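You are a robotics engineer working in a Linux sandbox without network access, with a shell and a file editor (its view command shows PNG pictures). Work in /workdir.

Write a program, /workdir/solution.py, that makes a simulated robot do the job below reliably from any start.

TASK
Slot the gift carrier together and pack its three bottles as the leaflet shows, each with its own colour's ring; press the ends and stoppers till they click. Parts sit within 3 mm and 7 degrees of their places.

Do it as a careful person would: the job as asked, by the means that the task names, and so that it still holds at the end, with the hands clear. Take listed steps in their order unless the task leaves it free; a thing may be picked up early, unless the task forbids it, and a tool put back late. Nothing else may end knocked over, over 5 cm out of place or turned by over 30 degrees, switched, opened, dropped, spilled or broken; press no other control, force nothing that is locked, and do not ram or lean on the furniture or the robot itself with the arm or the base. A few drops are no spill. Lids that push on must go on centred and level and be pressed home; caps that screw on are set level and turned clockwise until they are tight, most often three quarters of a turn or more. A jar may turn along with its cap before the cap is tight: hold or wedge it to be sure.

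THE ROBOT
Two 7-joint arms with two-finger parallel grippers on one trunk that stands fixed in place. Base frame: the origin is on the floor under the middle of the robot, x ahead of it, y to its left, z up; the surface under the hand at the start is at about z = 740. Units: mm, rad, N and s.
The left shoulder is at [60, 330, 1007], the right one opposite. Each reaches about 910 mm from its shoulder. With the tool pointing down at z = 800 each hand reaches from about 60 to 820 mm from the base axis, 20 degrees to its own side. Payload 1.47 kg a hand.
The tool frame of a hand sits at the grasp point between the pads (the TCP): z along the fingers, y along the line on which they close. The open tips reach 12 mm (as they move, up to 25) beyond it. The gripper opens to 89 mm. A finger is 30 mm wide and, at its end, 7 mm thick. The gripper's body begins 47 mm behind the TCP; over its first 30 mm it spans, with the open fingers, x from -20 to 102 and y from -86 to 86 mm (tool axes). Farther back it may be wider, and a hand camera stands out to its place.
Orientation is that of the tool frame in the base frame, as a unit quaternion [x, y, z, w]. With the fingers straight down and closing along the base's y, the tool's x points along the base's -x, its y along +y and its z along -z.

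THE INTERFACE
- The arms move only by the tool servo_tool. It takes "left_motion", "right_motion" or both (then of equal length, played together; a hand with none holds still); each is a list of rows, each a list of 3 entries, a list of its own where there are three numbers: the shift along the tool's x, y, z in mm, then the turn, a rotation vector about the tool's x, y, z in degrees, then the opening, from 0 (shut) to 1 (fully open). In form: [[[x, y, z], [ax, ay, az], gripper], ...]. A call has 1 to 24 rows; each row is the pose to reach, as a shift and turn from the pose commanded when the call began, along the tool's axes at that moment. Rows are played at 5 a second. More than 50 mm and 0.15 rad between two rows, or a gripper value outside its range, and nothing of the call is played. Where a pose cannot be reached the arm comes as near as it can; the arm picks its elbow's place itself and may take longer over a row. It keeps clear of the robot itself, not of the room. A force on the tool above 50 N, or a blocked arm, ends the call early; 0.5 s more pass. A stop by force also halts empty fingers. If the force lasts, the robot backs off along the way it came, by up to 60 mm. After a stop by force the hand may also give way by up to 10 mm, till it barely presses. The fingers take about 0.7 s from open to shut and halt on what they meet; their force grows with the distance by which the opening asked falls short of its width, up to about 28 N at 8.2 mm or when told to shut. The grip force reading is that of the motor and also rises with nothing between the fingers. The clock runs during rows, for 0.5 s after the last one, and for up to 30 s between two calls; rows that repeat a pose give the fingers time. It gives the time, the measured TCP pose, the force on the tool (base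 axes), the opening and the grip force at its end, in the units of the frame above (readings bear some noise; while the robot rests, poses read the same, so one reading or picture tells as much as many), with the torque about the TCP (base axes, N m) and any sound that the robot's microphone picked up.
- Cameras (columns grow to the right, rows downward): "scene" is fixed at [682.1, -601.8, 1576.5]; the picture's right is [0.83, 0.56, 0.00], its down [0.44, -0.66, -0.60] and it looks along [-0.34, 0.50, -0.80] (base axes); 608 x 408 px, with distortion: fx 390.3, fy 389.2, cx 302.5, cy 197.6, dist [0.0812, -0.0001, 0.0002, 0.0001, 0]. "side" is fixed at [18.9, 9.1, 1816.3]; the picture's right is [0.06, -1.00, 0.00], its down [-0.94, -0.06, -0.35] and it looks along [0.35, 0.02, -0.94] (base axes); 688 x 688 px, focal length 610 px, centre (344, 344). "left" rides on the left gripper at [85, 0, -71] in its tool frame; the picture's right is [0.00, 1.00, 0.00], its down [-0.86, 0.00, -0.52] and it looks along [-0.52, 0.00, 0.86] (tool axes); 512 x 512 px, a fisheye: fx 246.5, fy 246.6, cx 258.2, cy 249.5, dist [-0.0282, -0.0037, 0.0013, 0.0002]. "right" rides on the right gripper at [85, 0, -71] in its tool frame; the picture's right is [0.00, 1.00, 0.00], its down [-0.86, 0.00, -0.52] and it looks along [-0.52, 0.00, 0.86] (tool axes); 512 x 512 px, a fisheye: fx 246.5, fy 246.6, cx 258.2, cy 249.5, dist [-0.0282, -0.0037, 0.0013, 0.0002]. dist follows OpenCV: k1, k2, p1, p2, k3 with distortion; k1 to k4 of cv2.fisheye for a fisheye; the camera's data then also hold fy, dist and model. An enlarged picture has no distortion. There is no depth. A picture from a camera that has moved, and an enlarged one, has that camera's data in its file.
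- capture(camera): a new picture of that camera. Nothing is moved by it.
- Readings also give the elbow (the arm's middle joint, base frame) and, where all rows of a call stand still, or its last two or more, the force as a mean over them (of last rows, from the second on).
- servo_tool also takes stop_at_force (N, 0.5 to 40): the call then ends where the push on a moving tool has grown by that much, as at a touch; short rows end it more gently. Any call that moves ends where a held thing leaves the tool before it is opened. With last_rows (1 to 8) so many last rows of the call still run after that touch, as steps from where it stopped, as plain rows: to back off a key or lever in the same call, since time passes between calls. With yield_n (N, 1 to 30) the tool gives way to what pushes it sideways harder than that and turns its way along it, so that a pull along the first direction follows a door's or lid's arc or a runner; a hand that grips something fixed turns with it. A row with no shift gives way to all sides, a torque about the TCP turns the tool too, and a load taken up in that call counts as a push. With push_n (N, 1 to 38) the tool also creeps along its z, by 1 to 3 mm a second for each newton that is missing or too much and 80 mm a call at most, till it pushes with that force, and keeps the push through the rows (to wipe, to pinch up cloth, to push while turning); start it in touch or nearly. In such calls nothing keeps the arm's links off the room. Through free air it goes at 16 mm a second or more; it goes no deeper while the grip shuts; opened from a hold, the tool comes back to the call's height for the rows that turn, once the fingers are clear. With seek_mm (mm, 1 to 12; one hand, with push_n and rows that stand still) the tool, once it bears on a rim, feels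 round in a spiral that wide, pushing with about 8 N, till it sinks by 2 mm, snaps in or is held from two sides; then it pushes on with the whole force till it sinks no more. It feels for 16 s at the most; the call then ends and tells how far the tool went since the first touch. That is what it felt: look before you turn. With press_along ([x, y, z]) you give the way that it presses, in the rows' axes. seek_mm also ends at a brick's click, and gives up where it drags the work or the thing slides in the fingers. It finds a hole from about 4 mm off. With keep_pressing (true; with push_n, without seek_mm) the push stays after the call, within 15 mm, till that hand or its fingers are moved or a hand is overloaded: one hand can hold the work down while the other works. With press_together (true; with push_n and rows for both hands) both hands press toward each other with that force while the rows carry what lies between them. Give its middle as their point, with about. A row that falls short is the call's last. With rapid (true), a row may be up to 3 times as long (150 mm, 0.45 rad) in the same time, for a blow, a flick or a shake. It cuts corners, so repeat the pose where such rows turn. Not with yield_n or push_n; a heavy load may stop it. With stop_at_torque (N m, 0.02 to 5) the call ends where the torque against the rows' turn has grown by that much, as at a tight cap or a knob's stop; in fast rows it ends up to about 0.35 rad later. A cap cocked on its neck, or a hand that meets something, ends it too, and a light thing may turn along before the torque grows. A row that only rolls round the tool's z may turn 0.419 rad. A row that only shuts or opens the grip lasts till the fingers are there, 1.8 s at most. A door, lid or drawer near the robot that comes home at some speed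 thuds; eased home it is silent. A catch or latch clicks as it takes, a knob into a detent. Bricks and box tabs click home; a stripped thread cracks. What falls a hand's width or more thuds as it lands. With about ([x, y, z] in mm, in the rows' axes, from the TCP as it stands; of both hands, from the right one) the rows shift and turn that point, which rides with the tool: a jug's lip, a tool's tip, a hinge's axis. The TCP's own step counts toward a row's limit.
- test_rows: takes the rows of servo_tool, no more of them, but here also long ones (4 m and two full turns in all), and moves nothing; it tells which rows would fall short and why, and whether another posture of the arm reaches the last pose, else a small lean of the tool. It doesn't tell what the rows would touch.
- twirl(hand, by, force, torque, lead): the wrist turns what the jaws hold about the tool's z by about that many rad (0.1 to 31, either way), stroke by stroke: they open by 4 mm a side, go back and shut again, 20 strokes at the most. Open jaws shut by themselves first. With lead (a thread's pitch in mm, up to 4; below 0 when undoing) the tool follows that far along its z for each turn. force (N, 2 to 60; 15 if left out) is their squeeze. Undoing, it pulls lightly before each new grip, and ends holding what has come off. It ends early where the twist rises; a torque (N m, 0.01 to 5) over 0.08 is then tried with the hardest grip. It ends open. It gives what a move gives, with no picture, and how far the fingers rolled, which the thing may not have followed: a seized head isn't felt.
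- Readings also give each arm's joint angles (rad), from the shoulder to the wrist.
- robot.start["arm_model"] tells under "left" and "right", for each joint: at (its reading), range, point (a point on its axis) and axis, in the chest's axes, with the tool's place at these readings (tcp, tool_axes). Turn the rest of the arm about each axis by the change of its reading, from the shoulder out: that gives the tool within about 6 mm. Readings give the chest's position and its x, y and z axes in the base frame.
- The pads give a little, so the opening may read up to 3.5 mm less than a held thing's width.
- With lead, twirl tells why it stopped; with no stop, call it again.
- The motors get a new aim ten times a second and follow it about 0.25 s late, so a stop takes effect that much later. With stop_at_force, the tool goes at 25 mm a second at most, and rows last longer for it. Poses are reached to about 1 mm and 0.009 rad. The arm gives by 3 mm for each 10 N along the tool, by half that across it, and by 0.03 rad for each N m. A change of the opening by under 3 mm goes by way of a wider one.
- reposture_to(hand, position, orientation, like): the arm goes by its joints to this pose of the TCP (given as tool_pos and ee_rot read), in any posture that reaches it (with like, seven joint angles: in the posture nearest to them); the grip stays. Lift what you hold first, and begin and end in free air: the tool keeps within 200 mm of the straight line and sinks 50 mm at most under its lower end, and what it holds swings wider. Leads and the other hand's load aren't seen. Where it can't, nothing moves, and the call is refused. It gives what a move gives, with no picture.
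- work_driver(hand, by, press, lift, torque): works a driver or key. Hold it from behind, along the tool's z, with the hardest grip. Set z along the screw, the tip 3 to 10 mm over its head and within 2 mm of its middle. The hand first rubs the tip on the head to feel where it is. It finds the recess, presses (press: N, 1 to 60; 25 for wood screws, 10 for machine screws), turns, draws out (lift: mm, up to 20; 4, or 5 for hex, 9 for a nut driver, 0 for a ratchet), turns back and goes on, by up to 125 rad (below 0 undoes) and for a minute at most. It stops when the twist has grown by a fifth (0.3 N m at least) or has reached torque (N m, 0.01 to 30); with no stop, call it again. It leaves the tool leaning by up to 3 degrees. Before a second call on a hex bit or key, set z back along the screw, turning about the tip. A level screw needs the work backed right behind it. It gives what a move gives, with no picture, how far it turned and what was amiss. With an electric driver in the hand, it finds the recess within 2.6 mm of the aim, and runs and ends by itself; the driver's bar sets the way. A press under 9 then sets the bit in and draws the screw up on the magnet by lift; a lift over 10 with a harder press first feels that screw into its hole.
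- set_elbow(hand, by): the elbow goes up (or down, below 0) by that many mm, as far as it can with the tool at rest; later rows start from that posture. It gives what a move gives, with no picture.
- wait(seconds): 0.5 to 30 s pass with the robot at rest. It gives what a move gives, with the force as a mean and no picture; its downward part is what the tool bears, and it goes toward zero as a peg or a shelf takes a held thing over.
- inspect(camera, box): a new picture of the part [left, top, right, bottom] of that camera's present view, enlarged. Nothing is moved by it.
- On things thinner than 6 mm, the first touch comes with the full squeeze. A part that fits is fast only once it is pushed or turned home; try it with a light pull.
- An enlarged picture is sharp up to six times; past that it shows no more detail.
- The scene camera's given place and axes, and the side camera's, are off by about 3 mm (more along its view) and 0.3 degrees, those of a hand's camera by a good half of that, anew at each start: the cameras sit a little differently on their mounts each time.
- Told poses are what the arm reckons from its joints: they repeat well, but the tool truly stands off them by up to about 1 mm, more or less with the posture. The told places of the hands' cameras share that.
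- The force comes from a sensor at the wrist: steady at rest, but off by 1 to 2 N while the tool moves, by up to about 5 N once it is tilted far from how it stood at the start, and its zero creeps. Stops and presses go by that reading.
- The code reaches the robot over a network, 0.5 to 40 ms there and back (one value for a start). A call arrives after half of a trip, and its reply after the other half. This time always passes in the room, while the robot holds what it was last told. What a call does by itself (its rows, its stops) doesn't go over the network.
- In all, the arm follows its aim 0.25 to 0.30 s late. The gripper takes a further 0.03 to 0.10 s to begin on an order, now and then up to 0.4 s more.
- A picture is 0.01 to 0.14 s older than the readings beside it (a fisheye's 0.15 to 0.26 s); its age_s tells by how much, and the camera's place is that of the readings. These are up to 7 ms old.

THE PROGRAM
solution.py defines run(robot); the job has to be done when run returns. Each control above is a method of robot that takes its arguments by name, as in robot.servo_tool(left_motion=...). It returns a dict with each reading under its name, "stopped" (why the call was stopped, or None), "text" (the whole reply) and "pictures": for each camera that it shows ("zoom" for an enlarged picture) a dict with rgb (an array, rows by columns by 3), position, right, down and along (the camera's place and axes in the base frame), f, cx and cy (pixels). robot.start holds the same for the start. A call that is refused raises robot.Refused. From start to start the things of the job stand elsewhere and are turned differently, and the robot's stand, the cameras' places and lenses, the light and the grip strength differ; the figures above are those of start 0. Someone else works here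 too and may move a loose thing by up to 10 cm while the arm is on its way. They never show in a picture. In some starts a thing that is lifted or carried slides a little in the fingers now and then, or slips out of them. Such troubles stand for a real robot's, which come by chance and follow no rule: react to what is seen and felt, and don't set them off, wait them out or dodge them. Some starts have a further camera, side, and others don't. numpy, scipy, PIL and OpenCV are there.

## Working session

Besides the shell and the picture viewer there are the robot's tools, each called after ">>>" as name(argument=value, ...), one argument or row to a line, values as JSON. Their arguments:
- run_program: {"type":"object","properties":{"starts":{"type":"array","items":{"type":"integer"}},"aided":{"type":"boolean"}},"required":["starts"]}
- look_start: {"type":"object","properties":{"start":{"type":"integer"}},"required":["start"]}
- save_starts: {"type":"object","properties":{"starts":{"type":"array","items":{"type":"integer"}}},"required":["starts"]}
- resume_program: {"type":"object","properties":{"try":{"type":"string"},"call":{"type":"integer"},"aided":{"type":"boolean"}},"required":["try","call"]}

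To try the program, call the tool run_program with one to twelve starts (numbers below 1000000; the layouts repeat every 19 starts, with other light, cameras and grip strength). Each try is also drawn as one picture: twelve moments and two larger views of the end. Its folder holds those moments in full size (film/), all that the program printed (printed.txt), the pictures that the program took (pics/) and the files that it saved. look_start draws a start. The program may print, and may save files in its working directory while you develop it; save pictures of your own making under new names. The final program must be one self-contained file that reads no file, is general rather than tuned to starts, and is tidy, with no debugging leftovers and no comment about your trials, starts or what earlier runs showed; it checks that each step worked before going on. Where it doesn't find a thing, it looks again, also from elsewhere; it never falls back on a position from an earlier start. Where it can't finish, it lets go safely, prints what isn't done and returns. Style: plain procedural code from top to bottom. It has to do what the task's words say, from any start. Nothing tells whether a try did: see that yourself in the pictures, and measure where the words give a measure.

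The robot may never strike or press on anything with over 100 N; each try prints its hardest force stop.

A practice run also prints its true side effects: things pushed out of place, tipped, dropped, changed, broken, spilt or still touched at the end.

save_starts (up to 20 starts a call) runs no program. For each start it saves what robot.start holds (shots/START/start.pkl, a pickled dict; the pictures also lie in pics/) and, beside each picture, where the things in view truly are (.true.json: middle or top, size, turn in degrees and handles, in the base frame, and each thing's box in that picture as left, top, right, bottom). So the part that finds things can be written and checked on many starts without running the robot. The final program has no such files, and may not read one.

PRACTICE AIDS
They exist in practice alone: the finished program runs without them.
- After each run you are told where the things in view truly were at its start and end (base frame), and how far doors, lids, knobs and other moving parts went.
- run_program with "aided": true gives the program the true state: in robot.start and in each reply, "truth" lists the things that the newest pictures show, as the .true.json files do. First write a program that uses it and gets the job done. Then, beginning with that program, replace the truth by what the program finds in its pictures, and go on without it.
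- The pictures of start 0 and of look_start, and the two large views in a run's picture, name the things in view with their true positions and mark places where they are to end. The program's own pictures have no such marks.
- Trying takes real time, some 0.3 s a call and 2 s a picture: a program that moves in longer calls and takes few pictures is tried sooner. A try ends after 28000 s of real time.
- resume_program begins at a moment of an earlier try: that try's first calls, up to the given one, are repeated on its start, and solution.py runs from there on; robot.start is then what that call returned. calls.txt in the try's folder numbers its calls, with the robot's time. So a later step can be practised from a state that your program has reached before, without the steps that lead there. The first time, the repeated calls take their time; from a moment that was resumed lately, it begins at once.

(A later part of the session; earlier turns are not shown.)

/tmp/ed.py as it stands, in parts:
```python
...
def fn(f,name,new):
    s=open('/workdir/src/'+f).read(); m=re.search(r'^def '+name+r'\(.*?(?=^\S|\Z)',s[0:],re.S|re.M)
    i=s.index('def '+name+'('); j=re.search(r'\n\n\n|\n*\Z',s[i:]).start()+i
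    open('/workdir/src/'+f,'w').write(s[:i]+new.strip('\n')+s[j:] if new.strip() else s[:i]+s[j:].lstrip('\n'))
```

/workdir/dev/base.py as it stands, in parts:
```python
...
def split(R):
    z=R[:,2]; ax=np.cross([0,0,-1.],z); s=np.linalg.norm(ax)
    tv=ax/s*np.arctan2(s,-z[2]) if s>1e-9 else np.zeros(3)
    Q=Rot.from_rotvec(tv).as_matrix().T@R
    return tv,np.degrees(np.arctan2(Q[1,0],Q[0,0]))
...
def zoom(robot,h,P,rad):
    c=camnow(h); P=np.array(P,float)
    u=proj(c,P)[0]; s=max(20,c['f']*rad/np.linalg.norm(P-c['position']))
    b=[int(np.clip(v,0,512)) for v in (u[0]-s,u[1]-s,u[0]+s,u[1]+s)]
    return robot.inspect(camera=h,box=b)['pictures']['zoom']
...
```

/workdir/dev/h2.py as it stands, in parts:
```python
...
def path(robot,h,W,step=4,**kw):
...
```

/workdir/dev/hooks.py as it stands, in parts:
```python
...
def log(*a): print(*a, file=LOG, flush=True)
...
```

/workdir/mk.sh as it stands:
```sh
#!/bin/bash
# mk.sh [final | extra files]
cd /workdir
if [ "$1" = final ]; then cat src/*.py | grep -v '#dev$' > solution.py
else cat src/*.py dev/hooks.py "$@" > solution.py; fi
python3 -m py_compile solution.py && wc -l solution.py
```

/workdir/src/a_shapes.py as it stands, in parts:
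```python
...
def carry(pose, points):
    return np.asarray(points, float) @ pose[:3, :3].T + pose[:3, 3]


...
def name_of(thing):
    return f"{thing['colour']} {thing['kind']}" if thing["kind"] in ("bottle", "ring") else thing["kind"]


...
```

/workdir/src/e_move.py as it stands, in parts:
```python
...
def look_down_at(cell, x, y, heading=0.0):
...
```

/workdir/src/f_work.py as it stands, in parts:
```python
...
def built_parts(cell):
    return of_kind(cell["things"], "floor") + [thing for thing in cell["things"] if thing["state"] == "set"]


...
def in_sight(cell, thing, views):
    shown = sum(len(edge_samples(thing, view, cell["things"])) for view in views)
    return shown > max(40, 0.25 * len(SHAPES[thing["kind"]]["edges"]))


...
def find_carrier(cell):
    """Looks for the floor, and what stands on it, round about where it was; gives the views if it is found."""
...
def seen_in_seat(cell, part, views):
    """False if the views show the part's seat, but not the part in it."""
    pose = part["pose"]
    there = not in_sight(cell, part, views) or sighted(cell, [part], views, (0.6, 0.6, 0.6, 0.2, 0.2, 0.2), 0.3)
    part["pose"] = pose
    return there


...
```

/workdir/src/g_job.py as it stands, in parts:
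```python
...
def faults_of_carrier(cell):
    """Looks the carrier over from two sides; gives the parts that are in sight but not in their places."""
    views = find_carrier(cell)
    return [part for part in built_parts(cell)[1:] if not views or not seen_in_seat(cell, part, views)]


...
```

```bash
cd /workdir && cat > dev/ends.py <<'E'
import sys, glob, os
from PIL import Image, ImageDraw
runs = sorted(glob.glob(f'runs/{sys.argv[1]}_start*'), key=lambda r: int(r.split('start')[1]))
if len(sys.argv) > 2: runs = [r for r in runs if r.split('start')[1] in sys.argv[2:]]
W = 400
cols = 4
rows = (2 * len(runs) + cols - 1) // cols
im = Image.new('RGB', (W * cols, W * rows))
for i, r in enumerate(runs):
    ps = sorted(glob.glob(r + '/pics/*zoom.png'))[-2:]
    for j, p in enumerate(ps):
        k = 2 * i + j
        a = Image.open(p).convert('RGB'); a.thumbnail((W, W))
        ImageDraw.Draw(a).text((4, 4), r.split('/')[1] + ' ' + os.path.basename(p), fill=(255, 0, 255))
        im.paste(a, (W * (k % cols), W * (k // cols)))
im.save('v/a.png')
E
python3 dev/ends.py 037 133 134 135 136 137 138; cp v/a.png v/b.png; python3 dev/ends.py 037 139 143 144 147 148 149; grep -n "def seen_in_seat" -A32 src/*.py | cut -d- -f3- ; grep -n "def in_sight" -A22 src/*.py | cut -d- -f3-; grep -n "def find_carrier" -A32 src/*.py | cut -d- -f3-
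```

```text
src/f_work.py:95:def seen_in_seat(cell, part, views):
    """False if the views show the part's seat, but not the part in it."""
    pose = part["pose"]
    there = not in_sight(cell, part, views) or sighted(cell, [part], views, (0.6, 0.6, 0.6, 0.2, 0.2, 0.2), 0.3)
    part["pose"] = pose
    return there


# How far a held thing may have sunk; its spread sideways, downward and in its swing; how likely that is.
SLIDES = ((0, 0.6, 0.6, 0.4, 0.05), (7, 0.6, 5.0, 3.0, 0.0), (19, 0.6, 5.0, 3.0, -0.02), (-7, 1.0, 4.0, 3.0, -0.03),
          (0, 3.0, 3.0, 5.0, -0.02))


def sight_held(cell, hand, view):
    """Measures how the held thing sits in the fingers; it may have slid or swung between them."""
    thing, trials = cell["held"][hand], []
    frame = view["tool"] @ shift(z=10)
    for sunk, aside, down, swing, bonus in SLIDES:
        thing["pose"] = shift(z=-sunk) @ view["tool"] @ inverse(thing["grip"])
        met = measure([thing], [view], cell["things"], (aside, 0.3, down, 0.3, swing, 0.3), frame)
        trials.append((met + bonus, thing["pose"]))
    met, pose = max(trials, key=lambda trial: trial[0])
    log(f'   held v{view["n"]}', thing["kind"], np.array([t[0] for t in trials]), untwist(inverse(frame) @ pose @ thing["grip"] @ shift(z=10)).round(1), told(cell, dict(thing, pose=pose)))  #dev
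    if met > 0.4:
        thing["grip"] = inverse(pose) @ view["tool"]
    follow_hand(cell, hand)
    shot(cell, view)  #dev


# ---------------------------------------------------------------- taking and letting go

def height_over_tips(thing, tool, width):
    tips = carry(tool, [(x, 0, finger_reach(width)) for x in (-8, 8)])
src/f_work.py:38:def in_sight(cell, thing, views):
    shown = sum(len(edge_samples(thing, view, cell["things"])) for view in views)
    return shown > max(40, 0.25 * len(SHAPES[thing["kind"]]["edges"]))


def find_again(cell, thing, guesses=()):
    """Looks for a thing that is not where it was, and for any near it that have gone too; True if all are found."""
    x, y, _ = middle_of(thing)[0]
    forget(cell, thing)
    cell["unseen"] = 900.0
    views = look_down_at(cell, max(x, 435) + 75, y + 60) + look_down_at(cell, min(x, 590) - 15, y - 60)
    for other in [other for other in cell["things"] if other["kind"] in GRIPS and other["state"] == "loose"]:
        if np.linalg.norm(middle_of(other)[0][:2] - [x, y]) < 170 and in_sight(cell, other, views):
            if not sight_thing(cell, other, views, 2.5, 0.4):
                forget(cell, other)
    for guess in (new_thing(thing["kind"], thing["colour"], pose) for pose in guesses):
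        if in_sight(cell, guess, views) and sighted(cell, [guess], views, (1.5, 1.5, 2.5, 0.3, 0.3, 0.6), 0.7):
            cell["things"].append(guess)
            break
    found = search_table(cell, views, lost=True)
    cell.update(unseen=TABLE, rearranged=True)
    return found

src/f_work.py:62:def find_carrier(cell):
    """Looks for the floor, and what stands on it, round about where it was; gives the views if it is found."""
    parts = built_parts(cell)
    before, others = parts[0]["pose"], [thing for thing in cell["things"] if thing["state"] == "loose"]
    x, y, _ = before[:3, 3]
    cell["unseen"] = 965.0
    views = look_down_at(cell, x + 30, y + 90) + look_down_at(cell, x + 30, y - 90)
    cell["unseen"] = TABLE
    places = search(views, "floor", "dark", [x - 140, x + 140, y - 140, y + 140], [TABLE], np.arange(0, 180, 3), 6)
    trials = []
    for pose in [before] + [pose for _, pose in places]:
        pose = standing(*pose[:3, 3], yaw_of(before) + wrap(yaw_of(pose) - yaw_of(before), 180))
        group = [dict(part, pose=pose @ inverse(before) @ part["pose"]) for part in parts]
        rest = [thing for thing in others if thing is not parts[0]]
        trials.append((measure(group, views, rest + group, (4, 4, 0.5, 0.1, 0.1, 2)), group))
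    met, group = max(trials, key=lambda trial: trial[0])
    log('  CARRIER', np.array([t[0] for t in trials]), at(group[0]))  #dev
    if met > 0.45:
        cell["rearranged"] |= np.linalg.norm((group[0]["pose"] - before)[:2, 3]) > 6
        for part, seen in zip(parts, group):
            part["pose"] = seen["pose"]
    return views if met > 0.45 else []


def sight_carrier(cell, view, spread):
    parts = built_parts(cell)
    floor = parts[0]["pose"]
    levelled = standing(*floor[:2, 3], (floor[2, 3] + TABLE) / 2, yaw_of(floor)) @ inverse(floor)
    for part in parts:
        part["pose"] = levelled @ part["pose"]
    return sighted(cell, parts, [view], (spread, spread, 0.5, 0.1, 0.1, spread / 2), 0.45)
```

View /workdir/v/b.png

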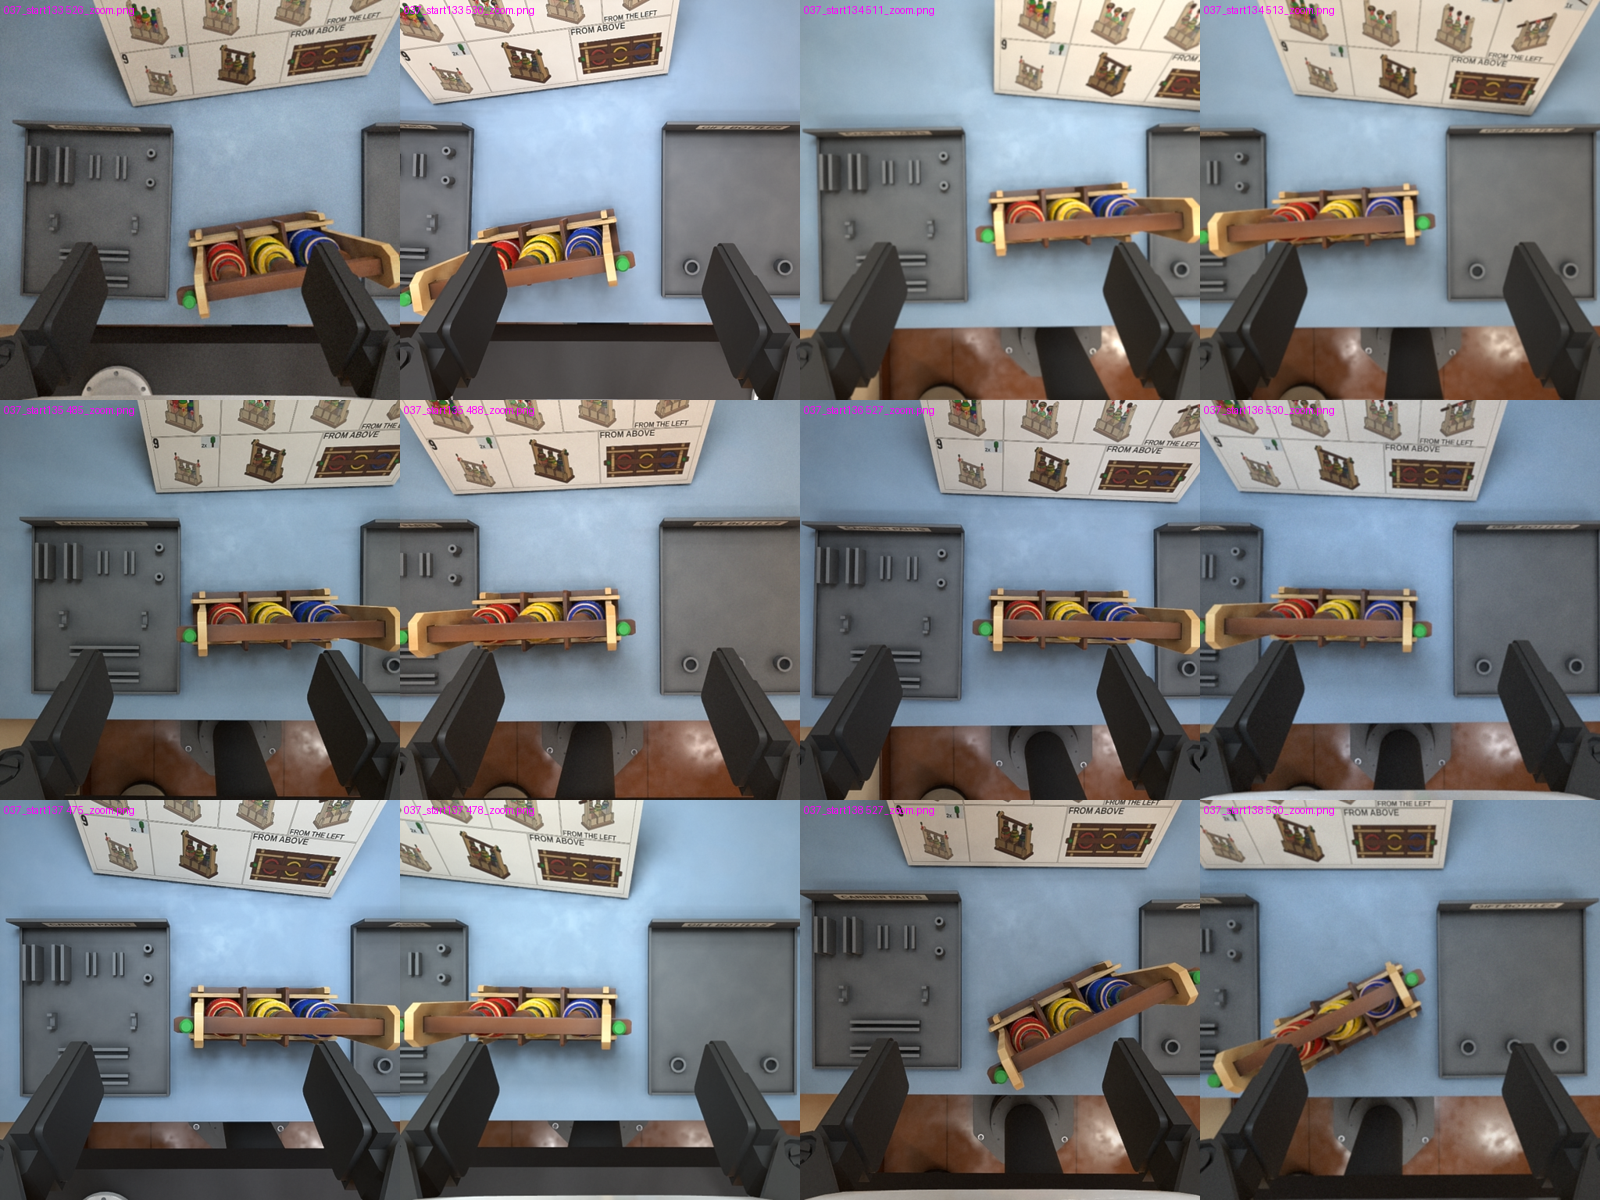

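View /workdir/v/a.png

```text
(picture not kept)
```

```bash
cd /workdir && cp solution.py dev/keep/solution_037_final.py && sed -n 1,95p src/f_work.py | grep -v '#dev$' | sed -n 1,40p; grep -n "def look_down_at" -A24 src/*.py | cut -d- -f3-; wc -l src/*.py; cat dev/ok.py; cat lg.sh
```

```text
# ---------------------------------------------------------------- keeping track

def built_parts(cell):
    return of_kind(cell["things"], "floor") + [thing for thing in cell["things"] if thing["state"] == "set"]


def forget(cell, thing):
    cell["things"][:] = [other for other in cell["things"] if other is not thing]


def sighted(cell, group, views, spread, least=0.6, frame=None):
    """Measures the group, if the views show it near where it is believed to be."""
    before = [thing["pose"] for thing in group]
    met = measure(group, views, cell["things"], spread, frame)
    share = max(colour_share(thing, views, cell["things"]) for thing in group)
    if met > least and (share > 0.3 or met > 0.85):
        return True
    for thing, pose in zip(group, before):
        thing["pose"] = pose
    return False


def sight_thing(cell, thing, views, spread, least=0.6):
    """Measures a single thing; one that has fallen, leans or is held up may be askew as well."""
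    kind = thing["kind"]
    if fallen(thing) or thing["pose"][2, 2] < 0.998:
        rolling = 1 + 3 * (kind in ("peg", "stopper")) * np.eye(6)[5]
        return sighted(cell, [thing], views, spread * ASKEW * rolling, least - 0.15, shift(*middle_of(thing)[0]))
    askew = 1.0 if thing["state"] == "shown" else 0.1
    turning = askew, askew + 0.2 * (kind == "bar"), 0.05 if kind in ROUND else spread / 2
    return sighted(cell, [thing], views, (spread, spread, 1.0, *turning), least - 0.2 * face_down(thing))


def in_sight(cell, thing, views):
    shown = sum(len(edge_samples(thing, view, cell["things"])) for view in views)
    return shown > max(40, 0.25 * len(SHAPES[thing["kind"]]["edges"]))


src/e_move.py:167:def look_down_at(cell, x, y, heading=0.0):
    hand = "left" if y > 0 else "right"
    camera = tool_over((0, 0, 0), heading, 31)
    goal = shift(*(np.array([max(x, 420), y, 1210]) - carry(camera, MOUNT[:3, 3]))) @ camera
    while arm_joints(hand, goal)[2] < 30 and goal[0, 3] > 440:
        goal = shift(-15, 0.02 * (SHOULDER[hand][1] - y)) @ goal
    cell["opening"][hand] = WIDEST
    return [look(cell, hand)] if travel(cell, hand, goal) else []


def true_camera(cell, hand, floor):
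    """Finds how the camera really sits on the hand, from pictures of the floor taken all round."""
    offset = (floor["pose"][:3, 3] - SHOULDER[hand]) * [1, 1, 0]
    spot = SHOULDER[hand] + unit(offset) * min(np.linalg.norm(offset), 600)
    maps, views, cell["opening"][hand] = room_maps(cell), [], WIDEST
    for roll in (115, 0, -115):
        high = tool_over((*spot[:2], 1060), bearing_from(hand, spot) + roll)
        low = at_height(high, max(830, height_needed(maps, hand, high, hand_points(WIDEST))))
        if travel(cell, hand, high):
            views.append(look(cell, hand, outline_of(floor)))
            if low[2, 3] < 1010 and move(cell, hand, low, stride=40.0, rest=2):
                views.append(look(cell, hand, outline_of(floor)))
    if len(views) > 2:
        others = [thing for thing in cell["things"] if thing is not floor]
        seen = dict(floor, base=TABLE)
   336 src/a_shapes.py
   315 src/b_vision.py
   191 src/c_find.py
   425 src/d_plan.py
   254 src/e_move.py
   471 src/f_work.py
   274 src/g_job.py
  2266 total
"""ok.py RUN : one line per start from the logs"""
import sys,glob,re
for d in sorted(glob.glob(f'/workdir/runs/{sys.argv[1]}_start*')):
    t=open(d+'/log.txt').read(); p=open(d+'/printed.txt').read().strip()[:90]
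    ev=[w+(str(n) if n>1 else '') for w in('FOUND','TURN','HELPER','ASIDE','PUSH','RAKE','COAXED','STUCK','NO ROUTE','EXC','thud') for n in [t.count(w)] if n]
    print(d.split('start')[1],'steps',t.count('STEP'),'regrips',t.count('REGRIP'),'feels',t.count(' feel '),*ev,'|',p)
#!/bin/bash
# lg.sh START [all]  : newest log of that start
d=$(ls -d /workdir/runs/*_start$1 | tail -1)
if [ -z "$2" ]; then grep -v '^    \. [^!]*$' $d/log.txt | grep -v '^  find\|^world' | sed 's/ lag \[[^]]*\]//; s/stopped in row.*/STOP/; s/  */ /g' | tr -d "'" | cut -c1-200; else sed 's/stopped in row.*/STOP/; s/  */ /g' $d/log.txt | tr -d "'"| cut -c1-220; fi
```

```bash
cd /workdir && cat src/a_shapes.py | grep -v '#dev$'
```

```text
"""Slots the gift carrier together and packs it in the leaflet's order.

Poses are 4 x 4 matrices in the base frame; lengths are in mm, angles in degrees.
A thing is a dict with its kind, colour, pose and state. Its frame lies at the middle
of its underside, with x along its length and z up.
"""
from functools import lru_cache
from itertools import product

import cv2
import numpy as np
from numpy.linalg import inv as inverse
from scipy import fft
from scipy.ndimage import gaussian_filter
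from scipy.spatial.transform import Rotation

TABLE = 740.0
TRAY_FLOOR = 746.0
UP = np.array([0.0, 0.0, 1.0])
HANDS = ("left", "right")
SHOULDER = {"left": np.array([60.0, 330.0, 1007.0]), "right": np.array([60.0, -330.0, 1007.0])}
OUTWARD = {"left": 1.0, "right": -1.0}
BOTTLE_ORDER = ("red", "yellow", "blue")


# ---------------------------------------------------------------- poses

def shift(x=0.0, y=0.0, z=0.0):
    pose = np.eye(4)
    pose[:3, 3] = x, y, z
    return pose


def turn(x=0.0, y=0.0, z=0.0):
    pose = np.eye(4)
    pose[:3, :3] = Rotation.from_rotvec(np.radians([x, y, z])).as_matrix()
    return pose


def twist(six):
    return shift(*six[:3]) @ turn(*six[3:])


def untwist(pose):
    return np.r_[pose[:3, 3], Rotation.from_matrix(pose[:3, :3]).as_rotvec(degrees=True)]


def carry(pose, points):
    return np.asarray(points, float) @ pose[:3, :3].T + pose[:3, 3]


def standing(x, y, z, yaw=0.0):
    return shift(x, y, z) @ turn(z=yaw)


def yaw_of(pose):
    return np.degrees(np.arctan2(pose[1, 0], pose[0, 0]))


def wrap(angle, period=360.0):
    return (angle + period / 2) % period - period / 2


def unit(vectors):
    return vectors / (np.linalg.norm(vectors, axis=-1, keepdims=True) + 1e-12)


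def spaced(low, high, gap):
    return np.linspace(low, high, int(np.ceil(abs(high - low) / gap)) + 1)


# ---------------------------------------------------------------- shapes
# An edge sample is a row: point, tangent, the normals of its two faces, and 1 where the
# surface has the thing's own colour. A solid is a row: middle, half sizes, 1 if round.

def box(x0, x1, y0, y1, z0, z1):
    return [(x0 + x1) / 2, (y0 + y1) / 2, (z0 + z1) / 2, abs(x1 - x0) / 2, abs(y1 - y0) / 2, abs(z1 - z0) / 2, 0]


def post(radius, z0, z1, x=0.0, y=0.0):
    return [x, y, (z0 + z1) / 2, radius, radius, (z1 - z0) / 2, 1]


def line_edge(start, stop, first, second, gap):
    start, stop = np.array(start, float), np.array(stop, float)
    count = max(1, round(np.linalg.norm(stop - start) / gap))
    return [np.r_[start + (stop - start) * (i + 0.5) / count, unit(stop - start), first, second, 1]
            for i in range(count)]


def prism_edges(outlines, low, high, gap):
    """Edges of outlines in the xy plane drawn out along z; holes run clockwise."""
    rows = []
    for outline in outlines:
        corners = np.array(outline, float)
        runs = unit(np.roll(corners, -1, 0) - corners)
        normals = np.c_[runs[:, 1], -runs[:, 0], np.zeros(len(runs))]
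        for i, corner in enumerate(corners):
            following = corners[(i + 1) % len(corners)]
            rows += line_edge([*corner, high], [*following, high], UP, normals[i], gap)
            rows += line_edge([*corner, low], [*following, low], -UP, normals[i], gap)
            if normals[i] @ normals[i - 1] < 0.8:
                rows += line_edge([*corner, low], [*corner, high], normals[i], normals[i - 1], gap)
    return np.array(rows)


def mirrored(half):
    return half + [(-x, y) for x, y in half[::-1]]


def oblong(x, y, half_x, half_y):
    return [(x + half_x, y - half_y), (x + half_x, y + half_y), (x - half_x, y + half_y), (x - half_x, y - half_y)]


def round_hole(x, radius):
    return [(x + radius * np.cos(a), -radius * np.sin(a)) for a in np.arange(12) * np.pi / 6]


def plate(outlines, thickness, blocks):
    """An upright plate: outlines and blocks (x0, x1, z0, z1) are given in its xz plane."""
    edges = prism_edges(outlines, -thickness / 2, thickness / 2, 3.0)
    edges[:, :12] = (edges[:, :12].reshape(-1, 3) @ turn(x=90)[:3, :3].T).reshape(-1, 12)
    solids = [box(x0, x1, -thickness / 2, thickness / 2, z0, z1) for x0, x1, z0, z1 in blocks]
    return {"edges": edges, "solids": np.array(solids), "barrels": [], "patches": edges[:, :3] * [1, 0.4, 1]}


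def slab(outlines, height, solids, gap=3.0):
    edges = prism_edges(outlines, 0.0, height, gap)
    return {"edges": edges, "solids": np.array(solids), "barrels": [],
            "patches": edges[edges[:, 2] == height, :3] * [0.97, 0.6, 1]}


def lathe(profile, solids, gap):
    """A round thing; the profile lists radius, height, and 1 where the next stretch has the own colour."""
    rows, barrels, patches = [], [], []
    slopes = unit(np.diff(np.array(profile, float)[:, :2], axis=0))
    for i in range(1, len(profile) - 1):
        radius, height, own = profile[i]
        count = max(16, round(2 * np.pi * radius / gap))
        for angle in np.arange(count) * 2 * np.pi / count:
            out = np.array([np.cos(angle), np.sin(angle), 0.0])
            normals = [slope[1] * out - slope[0] * UP for slope in slopes[i - 1:i + 1]]
            rows.append(np.r_[radius * out + height * UP, np.cross(UP, out), normals[0], normals[1],
                              own * profile[i - 1][2]])
            if own:
                patches.append((radius + profile[i + 1][0]) / 2 * out + (height + profile[i + 1][1]) / 2 * UP)
        if profile[i + 1][0] == radius and profile[i + 1][1] > height:
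            barrels += [(radius, z, own) for z in spaced(height, profile[i + 1][1], gap)[1:-1]]
    return {"edges": np.array(rows), "solids": np.array(solids), "barrels": barrels, "patches": np.array(patches)}


def tray(fittings):
    walls = [box(-148, 148, -129, 129, 0, 6), box(143, 148, -129, 129, 0, 47), box(-148, -143, -129, 129, 0, 12),
             box(-148, 148, 124, 129, 0, 12), box(-148, 148, -129, -124, 0, 12)]
    return slab([oblong(0, 0, 148, 129)], 10.0, walls + fittings, 6.0)


def finger_reach(width):
    return np.sqrt(55.0 ** 2 - (width / 2 - 9) ** 2) - 30


def hand_solids(width):
    """The gripper and its camera as boxes in the tool frame."""
    tip, pad, knuckle = finger_reach(width), width / 2, 52.5 + 0.4 * width
    solids = [box(-23, 29, -52, 52, -47, -80), box(-29, 29, -52, 52, -80, -110), box(-35, 35, -52, 52, -110, -145),
              box(-56, -30, -17, 17, -82, -120), box(72, 105, -24, 24, -66, -110), box(30, 100, -16, 16, -105, -135)]
    for side in (1, -1):
        solids += [box(-15.5, 15.5, side * pad, side * (pad + 7), tip - 10, tip),
                   box(-15.5, 15.5, side * pad, side * (pad + 14), tip - 39, tip - 10)]
        for part in (0.2, 0.5, 0.8):
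            outer = pad + 14 + (knuckle - pad - 14) * (part + 0.2)
            low = tip - 31 + (-9 - tip) * (part - 0.15) / 0.65
            solids.append(box(-18, 18, side * pad, side * outer, -70, low))
    return np.array(solids)


SHAPES = {
    "floor": slab([oblong(0, 0, 112, 46), oblong(94.5, 0, 5, 22.5)[::-1], oblong(-94.5, 0, 5, 22.5)[::-1]], 16.0,
                  [box(-112, 112, -46, 46, 0, 16)]),
    "end": plate([mirrored([(22, 0), (22, 11), (46, 11), (46, 64.5), (42, 68.5), (36.5, 68.5), (34.5, 64.5),
                            (34.5, 43.5), (27.5, 43.5), (27.5, 64.5), (25.5, 68.5), (22, 68.5), (22, 205),
                            (13, 214)]), oblong(0, 193, 8.5, 6.7)[::-1]], 9.0,
                 [(-22, 22, 0, 186.3), (-46, 46, 11, 43.5), (34.5, 46, 11, 67), (-46, -34.5, 11, 67),
                  (-27.5, 27.5, 11, 67), (8.5, 22, 186, 207), (-22, -8.5, 186, 207), (-15, 15, 199.7, 214)]),
    "side": plate([mirrored([(87.5, 0), (89.5, 4), (89.5, 25), (99.5, 25), (99.5, 4), (101.5, 0), (112, 0),
                             (112, 46), (108, 50), (36.85, 50), (34.85, 46), (34.85, 30), (27.65, 30),
                             (27.65, 46), (25.65, 50)])], 6.0,
                  [(-89.5, 89.5, 0, 30), (99.5, 112, 0, 47), (-112, -99.5, 0, 47), (34.85, 109, 25, 50),
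                   (-109, -34.85, 25, 50), (-27.65, 27.65, 25, 50)]),
    "divider": plate([mirrored([(25.5, 0), (27.5, 4), (27.5, 20), (34.5, 20), (34.5, 4), (36.5, 0), (44, 0),
                                (44, 48), (40, 52)])], 6.0,
                     [(-27.5, 27.5, 0, 20), (34.5, 44, 0, 20), (-44, -34.5, 0, 20), (-44, 44, 20, 49),
                      (-41, 41, 20, 52)]),
    "bar": slab([mirrored([(116, -8), (120, -6), (120, 6), (116, 8)]), round_hole(106.6, 3.5),
                 round_hole(-106.6, 3.5)], 12.0, [box(-119, 119, -8, 8, 0, 12)]),
    "bottle": lathe([(0, 0, 0), (27, 2, 0), (27, 13, 1), (27, 65, 0), (27, 71, 1), (27, 94, 0), (12.5, 112, 0),
                     (13, 122, 1), (13, 136, 0), (13, 149.5, 0), (0, 150, 0)],
                    [post(27, 0, 96), post(19, 96, 105), post(13, 96, 150)], 3.0),
    "ring": lathe([(15, 0, 0), (23, 0, 0), (23, 12, 0), (21.2, 12, 1), (16.8, 12, 0), (15, 12, 0), (15, 0, 0)],
                  [post(23, 0, 12)], 2.0),
    "stopper": lathe([(0, 0, 0), (8.8, 2, 0), (8.8, 12, 1), (14, 12, 1), (14, 23.5, 1), (11.8, 26, 1), (0, 26, 1)],
                     [post(8.8, 0, 12), post(14, 12, 24.5)], 1.5),
    "peg": lathe([(0, 0, 0), (3, 1, 0), (3, 18, 1), (6.5, 18, 1), (6.5, 32.5, 1), (5, 34, 1), (0, 34, 1)],
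                 [post(3, 0, 18), post(6.5, 18, 33)], 1.2),
    "parts tray": tray([post(7.5, 6, 18, x, -102) for x in (55, 105)]
                       + [box(-36, -8, y - 5, y + 5, 6, 26) for y in (-71, 71)]
                       + [box(x - 8, x + 8, -60, 60, 6, 18) for x in (-76, -121)]
                       + [box(49, 109, y - 9, y + 9, 6, 16) for y in (100, 52, 4, -42)]),
    "bottle tray": tray([post(13, 6, 16, -95, y) for y in (-80, 0, 80)]),
    "leaflet": slab([oblong(148.5, 0, 148.5, 210)], 2.0, [box(0, 297, -210, 210, -1, 2)], 10.0),
    "hand": {"solids": np.vstack([hand_solids(54.0), box(-15.5, 15.5, -27, 27, -47, 25), post(48, -330, -145)])},
}
LEAFLET_LEAN = turn(y=-59)
# How each kind lies when it has fallen over: always with its y axis up.
LIES = {kind: shift(z=rest) @ turn(x=90) @ shift(z=-middle)
        for kind, rest, middle in (("end", 4.5, 107), ("side", 3, 25), ("divider", 3, 26), ("bar", 8, 6),
                                   ("bottle", 27, 53), ("stopper", 14, 19), ("peg", 6.5, 26))}


def surface_points(solids, gap):
    points = []
    for solid in solids:
        grid = np.stack(np.meshgrid(*[spaced(-half, half, gap) for half in solid[3:6]]), -1).reshape(-1, 3)
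        grid = grid[(np.abs(grid) > solid[3:6] - 1e-6).any(1)]
        if solid[6]:
            grid[:, :2] = unit(grid[:, :2]) * np.abs(grid[:, :2]).max(1, keepdims=True)
        points.append(grid + solid[:3])
    return np.concatenate(points)


def new_thing(kind, colour, pose):
    return {"kind": kind, "colour": colour, "pose": pose, "state": "loose", "seat": np.eye(4)}


def fallen(thing):
    return thing["pose"][2, 2] < 0.8


def face_down(thing):
    return thing.get("face down", False)


def top_colour(thing):
    return "light" if face_down(thing) else thing["colour"]


def up_of(thing):
    return thing["pose"][:3, 1 if fallen(thing) else 2]


def name_of(thing):
    return f"{thing['colour']} {thing['kind']}" if thing["kind"] in ("bottle", "ring") else thing["kind"]


def middle_of(thing):
    solids = SHAPES[thing["kind"]]["solids"]
    low, high = (solids[:, :3] - solids[:, 3:6]).min(0), (solids[:, :3] + solids[:, 3:6]).max(0)
    return carry(thing["pose"], (low + high) / 2), np.linalg.norm(high - low) / 2


# ---------------------------------------------------------------- cameras

def project(view, points):
    x, y, z = ((points - view["pose"][:3, 3]) @ view["pose"][:3, :3]).T
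    k = view["dist"]
    if view["model"] == "fisheye":
        radius = np.hypot(x, y) + 1e-9
        angle = np.arctan2(radius, z)
        scale = angle * np.polyval([k[3], k[2], k[1], k[0], 1], angle ** 2) / radius
        scale = np.where(angle < 1.0, scale, 1e3)
    else:
        depth = np.maximum(z, 1e-3)
        square = np.minimum((x * x + y * y) / depth ** 2, 2.0)
        scale = (1 + k[0] * square + k[1] * square ** 2) / depth
    return np.c_[x * scale, y * scale] * view["focal"] + view["centre"]


def in_picture(view, pixels, border=3):
    rows, columns = view["rgb"].shape[:2]
    return ((pixels >= border) & (pixels <= [columns - 1 - border, rows - 1 - border])).all(-1)


def hidden_by(solids, pose, eye, points, grow):
    """Which of the points the solids hide from the eye."""
    back = inverse(pose)
    starts = carry(back, points)
    rays = carry(back, eye) - starts
    rays[np.abs(rays) < 1e-6] = 1e-6
    offsets = starts[:, None] - solids[:, :3]
    halves = np.maximum(solids[:, 3:6] + grow, 0.1)
    near, far = (-halves - offsets) / rays[:, None], (halves - offsets) / rays[:, None]
    enter, emerge = np.minimum(near, far).max(2), np.maximum(near, far).min(2)
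    if solids[:, 6].any():
        flat = (rays[:, :2] ** 2).sum(1)[:, None]
        closest = -(offsets[..., :2] * rays[:, None, :2]).sum(2) / flat
        square = closest ** 2 - ((offsets[..., :2] ** 2).sum(2) - halves[:, 0] ** 2) / flat
        span = np.where(solids[:, 6] > 0, np.sign(square) * np.sqrt(np.abs(square)), np.inf)
        enter, emerge = np.maximum(enter, closest - span), np.minimum(emerge, closest + span)
    return ((enter < emerge) & (emerge > 0) & (enter < 1)).any(1)


def clear_at(view, pixels):
    spots = np.clip(np.round(pixels).astype(int), 0, np.array(view["clear"].shape[::-1]) - 1)
    return in_picture(view, pixels) & view["clear"][spots[..., 1], spots[..., 0]]


def rows_in_sight(rows, thing, view, others):
    """Those rows whose first three columns are a point of the thing that the view shows."""
    rows, eye = rows[clear_at(view, project(view, rows[:, :3]))], view["pose"][:3, 3]
    middle, size = middle_of(thing)
    for other in [other for other in others if other is not thing] + [thing] * (thing["kind"] != "ring"):
        centre, radius = middle_of(other)
        along = np.clip((centre - middle) @ (eye - middle) / ((eye - middle) @ (eye - middle)), 0, 1)
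        if len(rows) and np.linalg.norm(middle + along * (eye - middle) - centre) < size + radius:
            grow = -0.8 if other is thing else 0.6
            rows = rows[~hidden_by(SHAPES[other["kind"]]["solids"], other["pose"], eye, rows[:, :3], grow)]
    return rows


def edge_samples(thing, view, others):
    """The thing's edges that the view shows: points, tangents, and where its outline has it inside."""
    shape, pose, eye = SHAPES[thing["kind"]], thing["pose"], view["pose"][:3, 3]
    edges, local_eye = shape["edges"], carry(inverse(pose), view["pose"][:3, 3])
    sight = unit(local_eye - edges[:, :3])
    facing = np.c_[(sight * edges[:, 6:9]).sum(1), (sight * edges[:, 9:12]).sum(1)]
    inward = np.where(facing.min(1, keepdims=True) < 0.03, -unit(edges[:, 6:9] + edges[:, 9:12]), 0.0)
    rows = np.c_[edges[:, :6], inward, edges[:, 12]][facing.max(1) > 0.03]
    bearing, distance = np.arctan2(local_eye[1], local_eye[0]), np.hypot(*local_eye[:2])
    for radius, height, own in shape["barrels"]:
        if distance > 1.3 * radius:
            for angle in bearing + np.array([1, -1]) * np.arccos(radius / distance):
                out = np.array([np.cos(angle), np.sin(angle), 0.0])
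                rows = np.vstack([rows, np.r_[radius * out + height * UP, UP, -out, own]])
    rows = np.c_[carry(pose, rows[:, :3]), rows[:, 3:6] @ pose[:3, :3].T, rows[:, 6:9] @ pose[:3, :3].T, rows[:, 9]]
    rows = rows[np.abs((unit(eye - rows[:, :3]) * rows[:, 3:6]).sum(1)) < 0.97]
    return rows_in_sight(rows, thing, view, others)
```

```bash
cd /workdir && cat dev/ed.py | head -30; python3 - <<'E'
import sys; sys.path.insert(0,'dev')
from ed import *
fn('g_job.py','faults_of_carrier','''def faults_of_carrier(cell):
    """Looks the carrier over; gives the parts that are not seen in their places, not even from right beside them."""
    views = find_carrier(cell)
    floor, *parts = built_parts(cell)
    faults = [part for part in parts if not views or not seen_in_seat(cell, part, views)]
    for aside in (130, -130):
        if faults:
            views = look_down_at(cell, *carry(floor["pose"], (faults[0]["seat"][0, 3], aside, 0))[:2])
            faults = [part for part in faults if not (in_sight(cell, part, views) and seen_in_seat(cell, part, views))]
            log('FAULTS', [name_of(part) for part in faults])  #dev
    return faults
''')
E
./mk.sh; grep -n "def faults_of_carrier" -A16 src/g_job.py
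```

```text
import re
def sub(f,a,b,n=1):
    s=open('/workdir/src/'+f).read(); assert s.count(a)>=1,(f,a); assert n!=1 or s.count(a)==1,(f,a,s.count(a)); open('/workdir/src/'+f,'w').write(s.replace(a,b))
def fn(f,name,new):
    s=open('/workdir/src/'+f).read(); m=re.search(r'^def '+name+r'\(.*?(?=^\S|\Z)',s[0:],re.S|re.M)
    i=s.index('def '+name+'('); j=re.search(r'\n\n\n|\n*\Z',s[i:]).start()+i
    open('/workdir/src/'+f,'w').write(s[:i]+new.strip('\n')+s[j:] if new.strip() else s[:i]+s[j:].lstrip('\n'))
2311 solution.py
241:def faults_of_carrier(cell):
242-    """Looks the carrier over; gives the parts that are not seen in their places, not even from right beside them."""
243-    views = find_carrier(cell)
244-    floor, *parts = built_parts(cell)
245-    faults = [part for part in parts if not views or not seen_in_seat(cell, part, views)]
246-    for aside in (130, -130):
247-        if faults:
248-            views = look_down_at(cell, *carry(floor["pose"], (faults[0]["seat"][0, 3], aside, 0))[:2])
249-            faults = [part for part in faults if not (in_sight(cell, part, views) and seen_in_seat(cell, part, views))]
250-            log('FAULTS', [name_of(part) for part in faults])  #dev
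251-    return faults
252-
253-
254-def leave(cell):
255-    """Lowers whatever is still in a hand where it came from, lets go, and takes the hands away."""
256-    for hand in HANDS:
257-        thing = cell["held"][hand]
```

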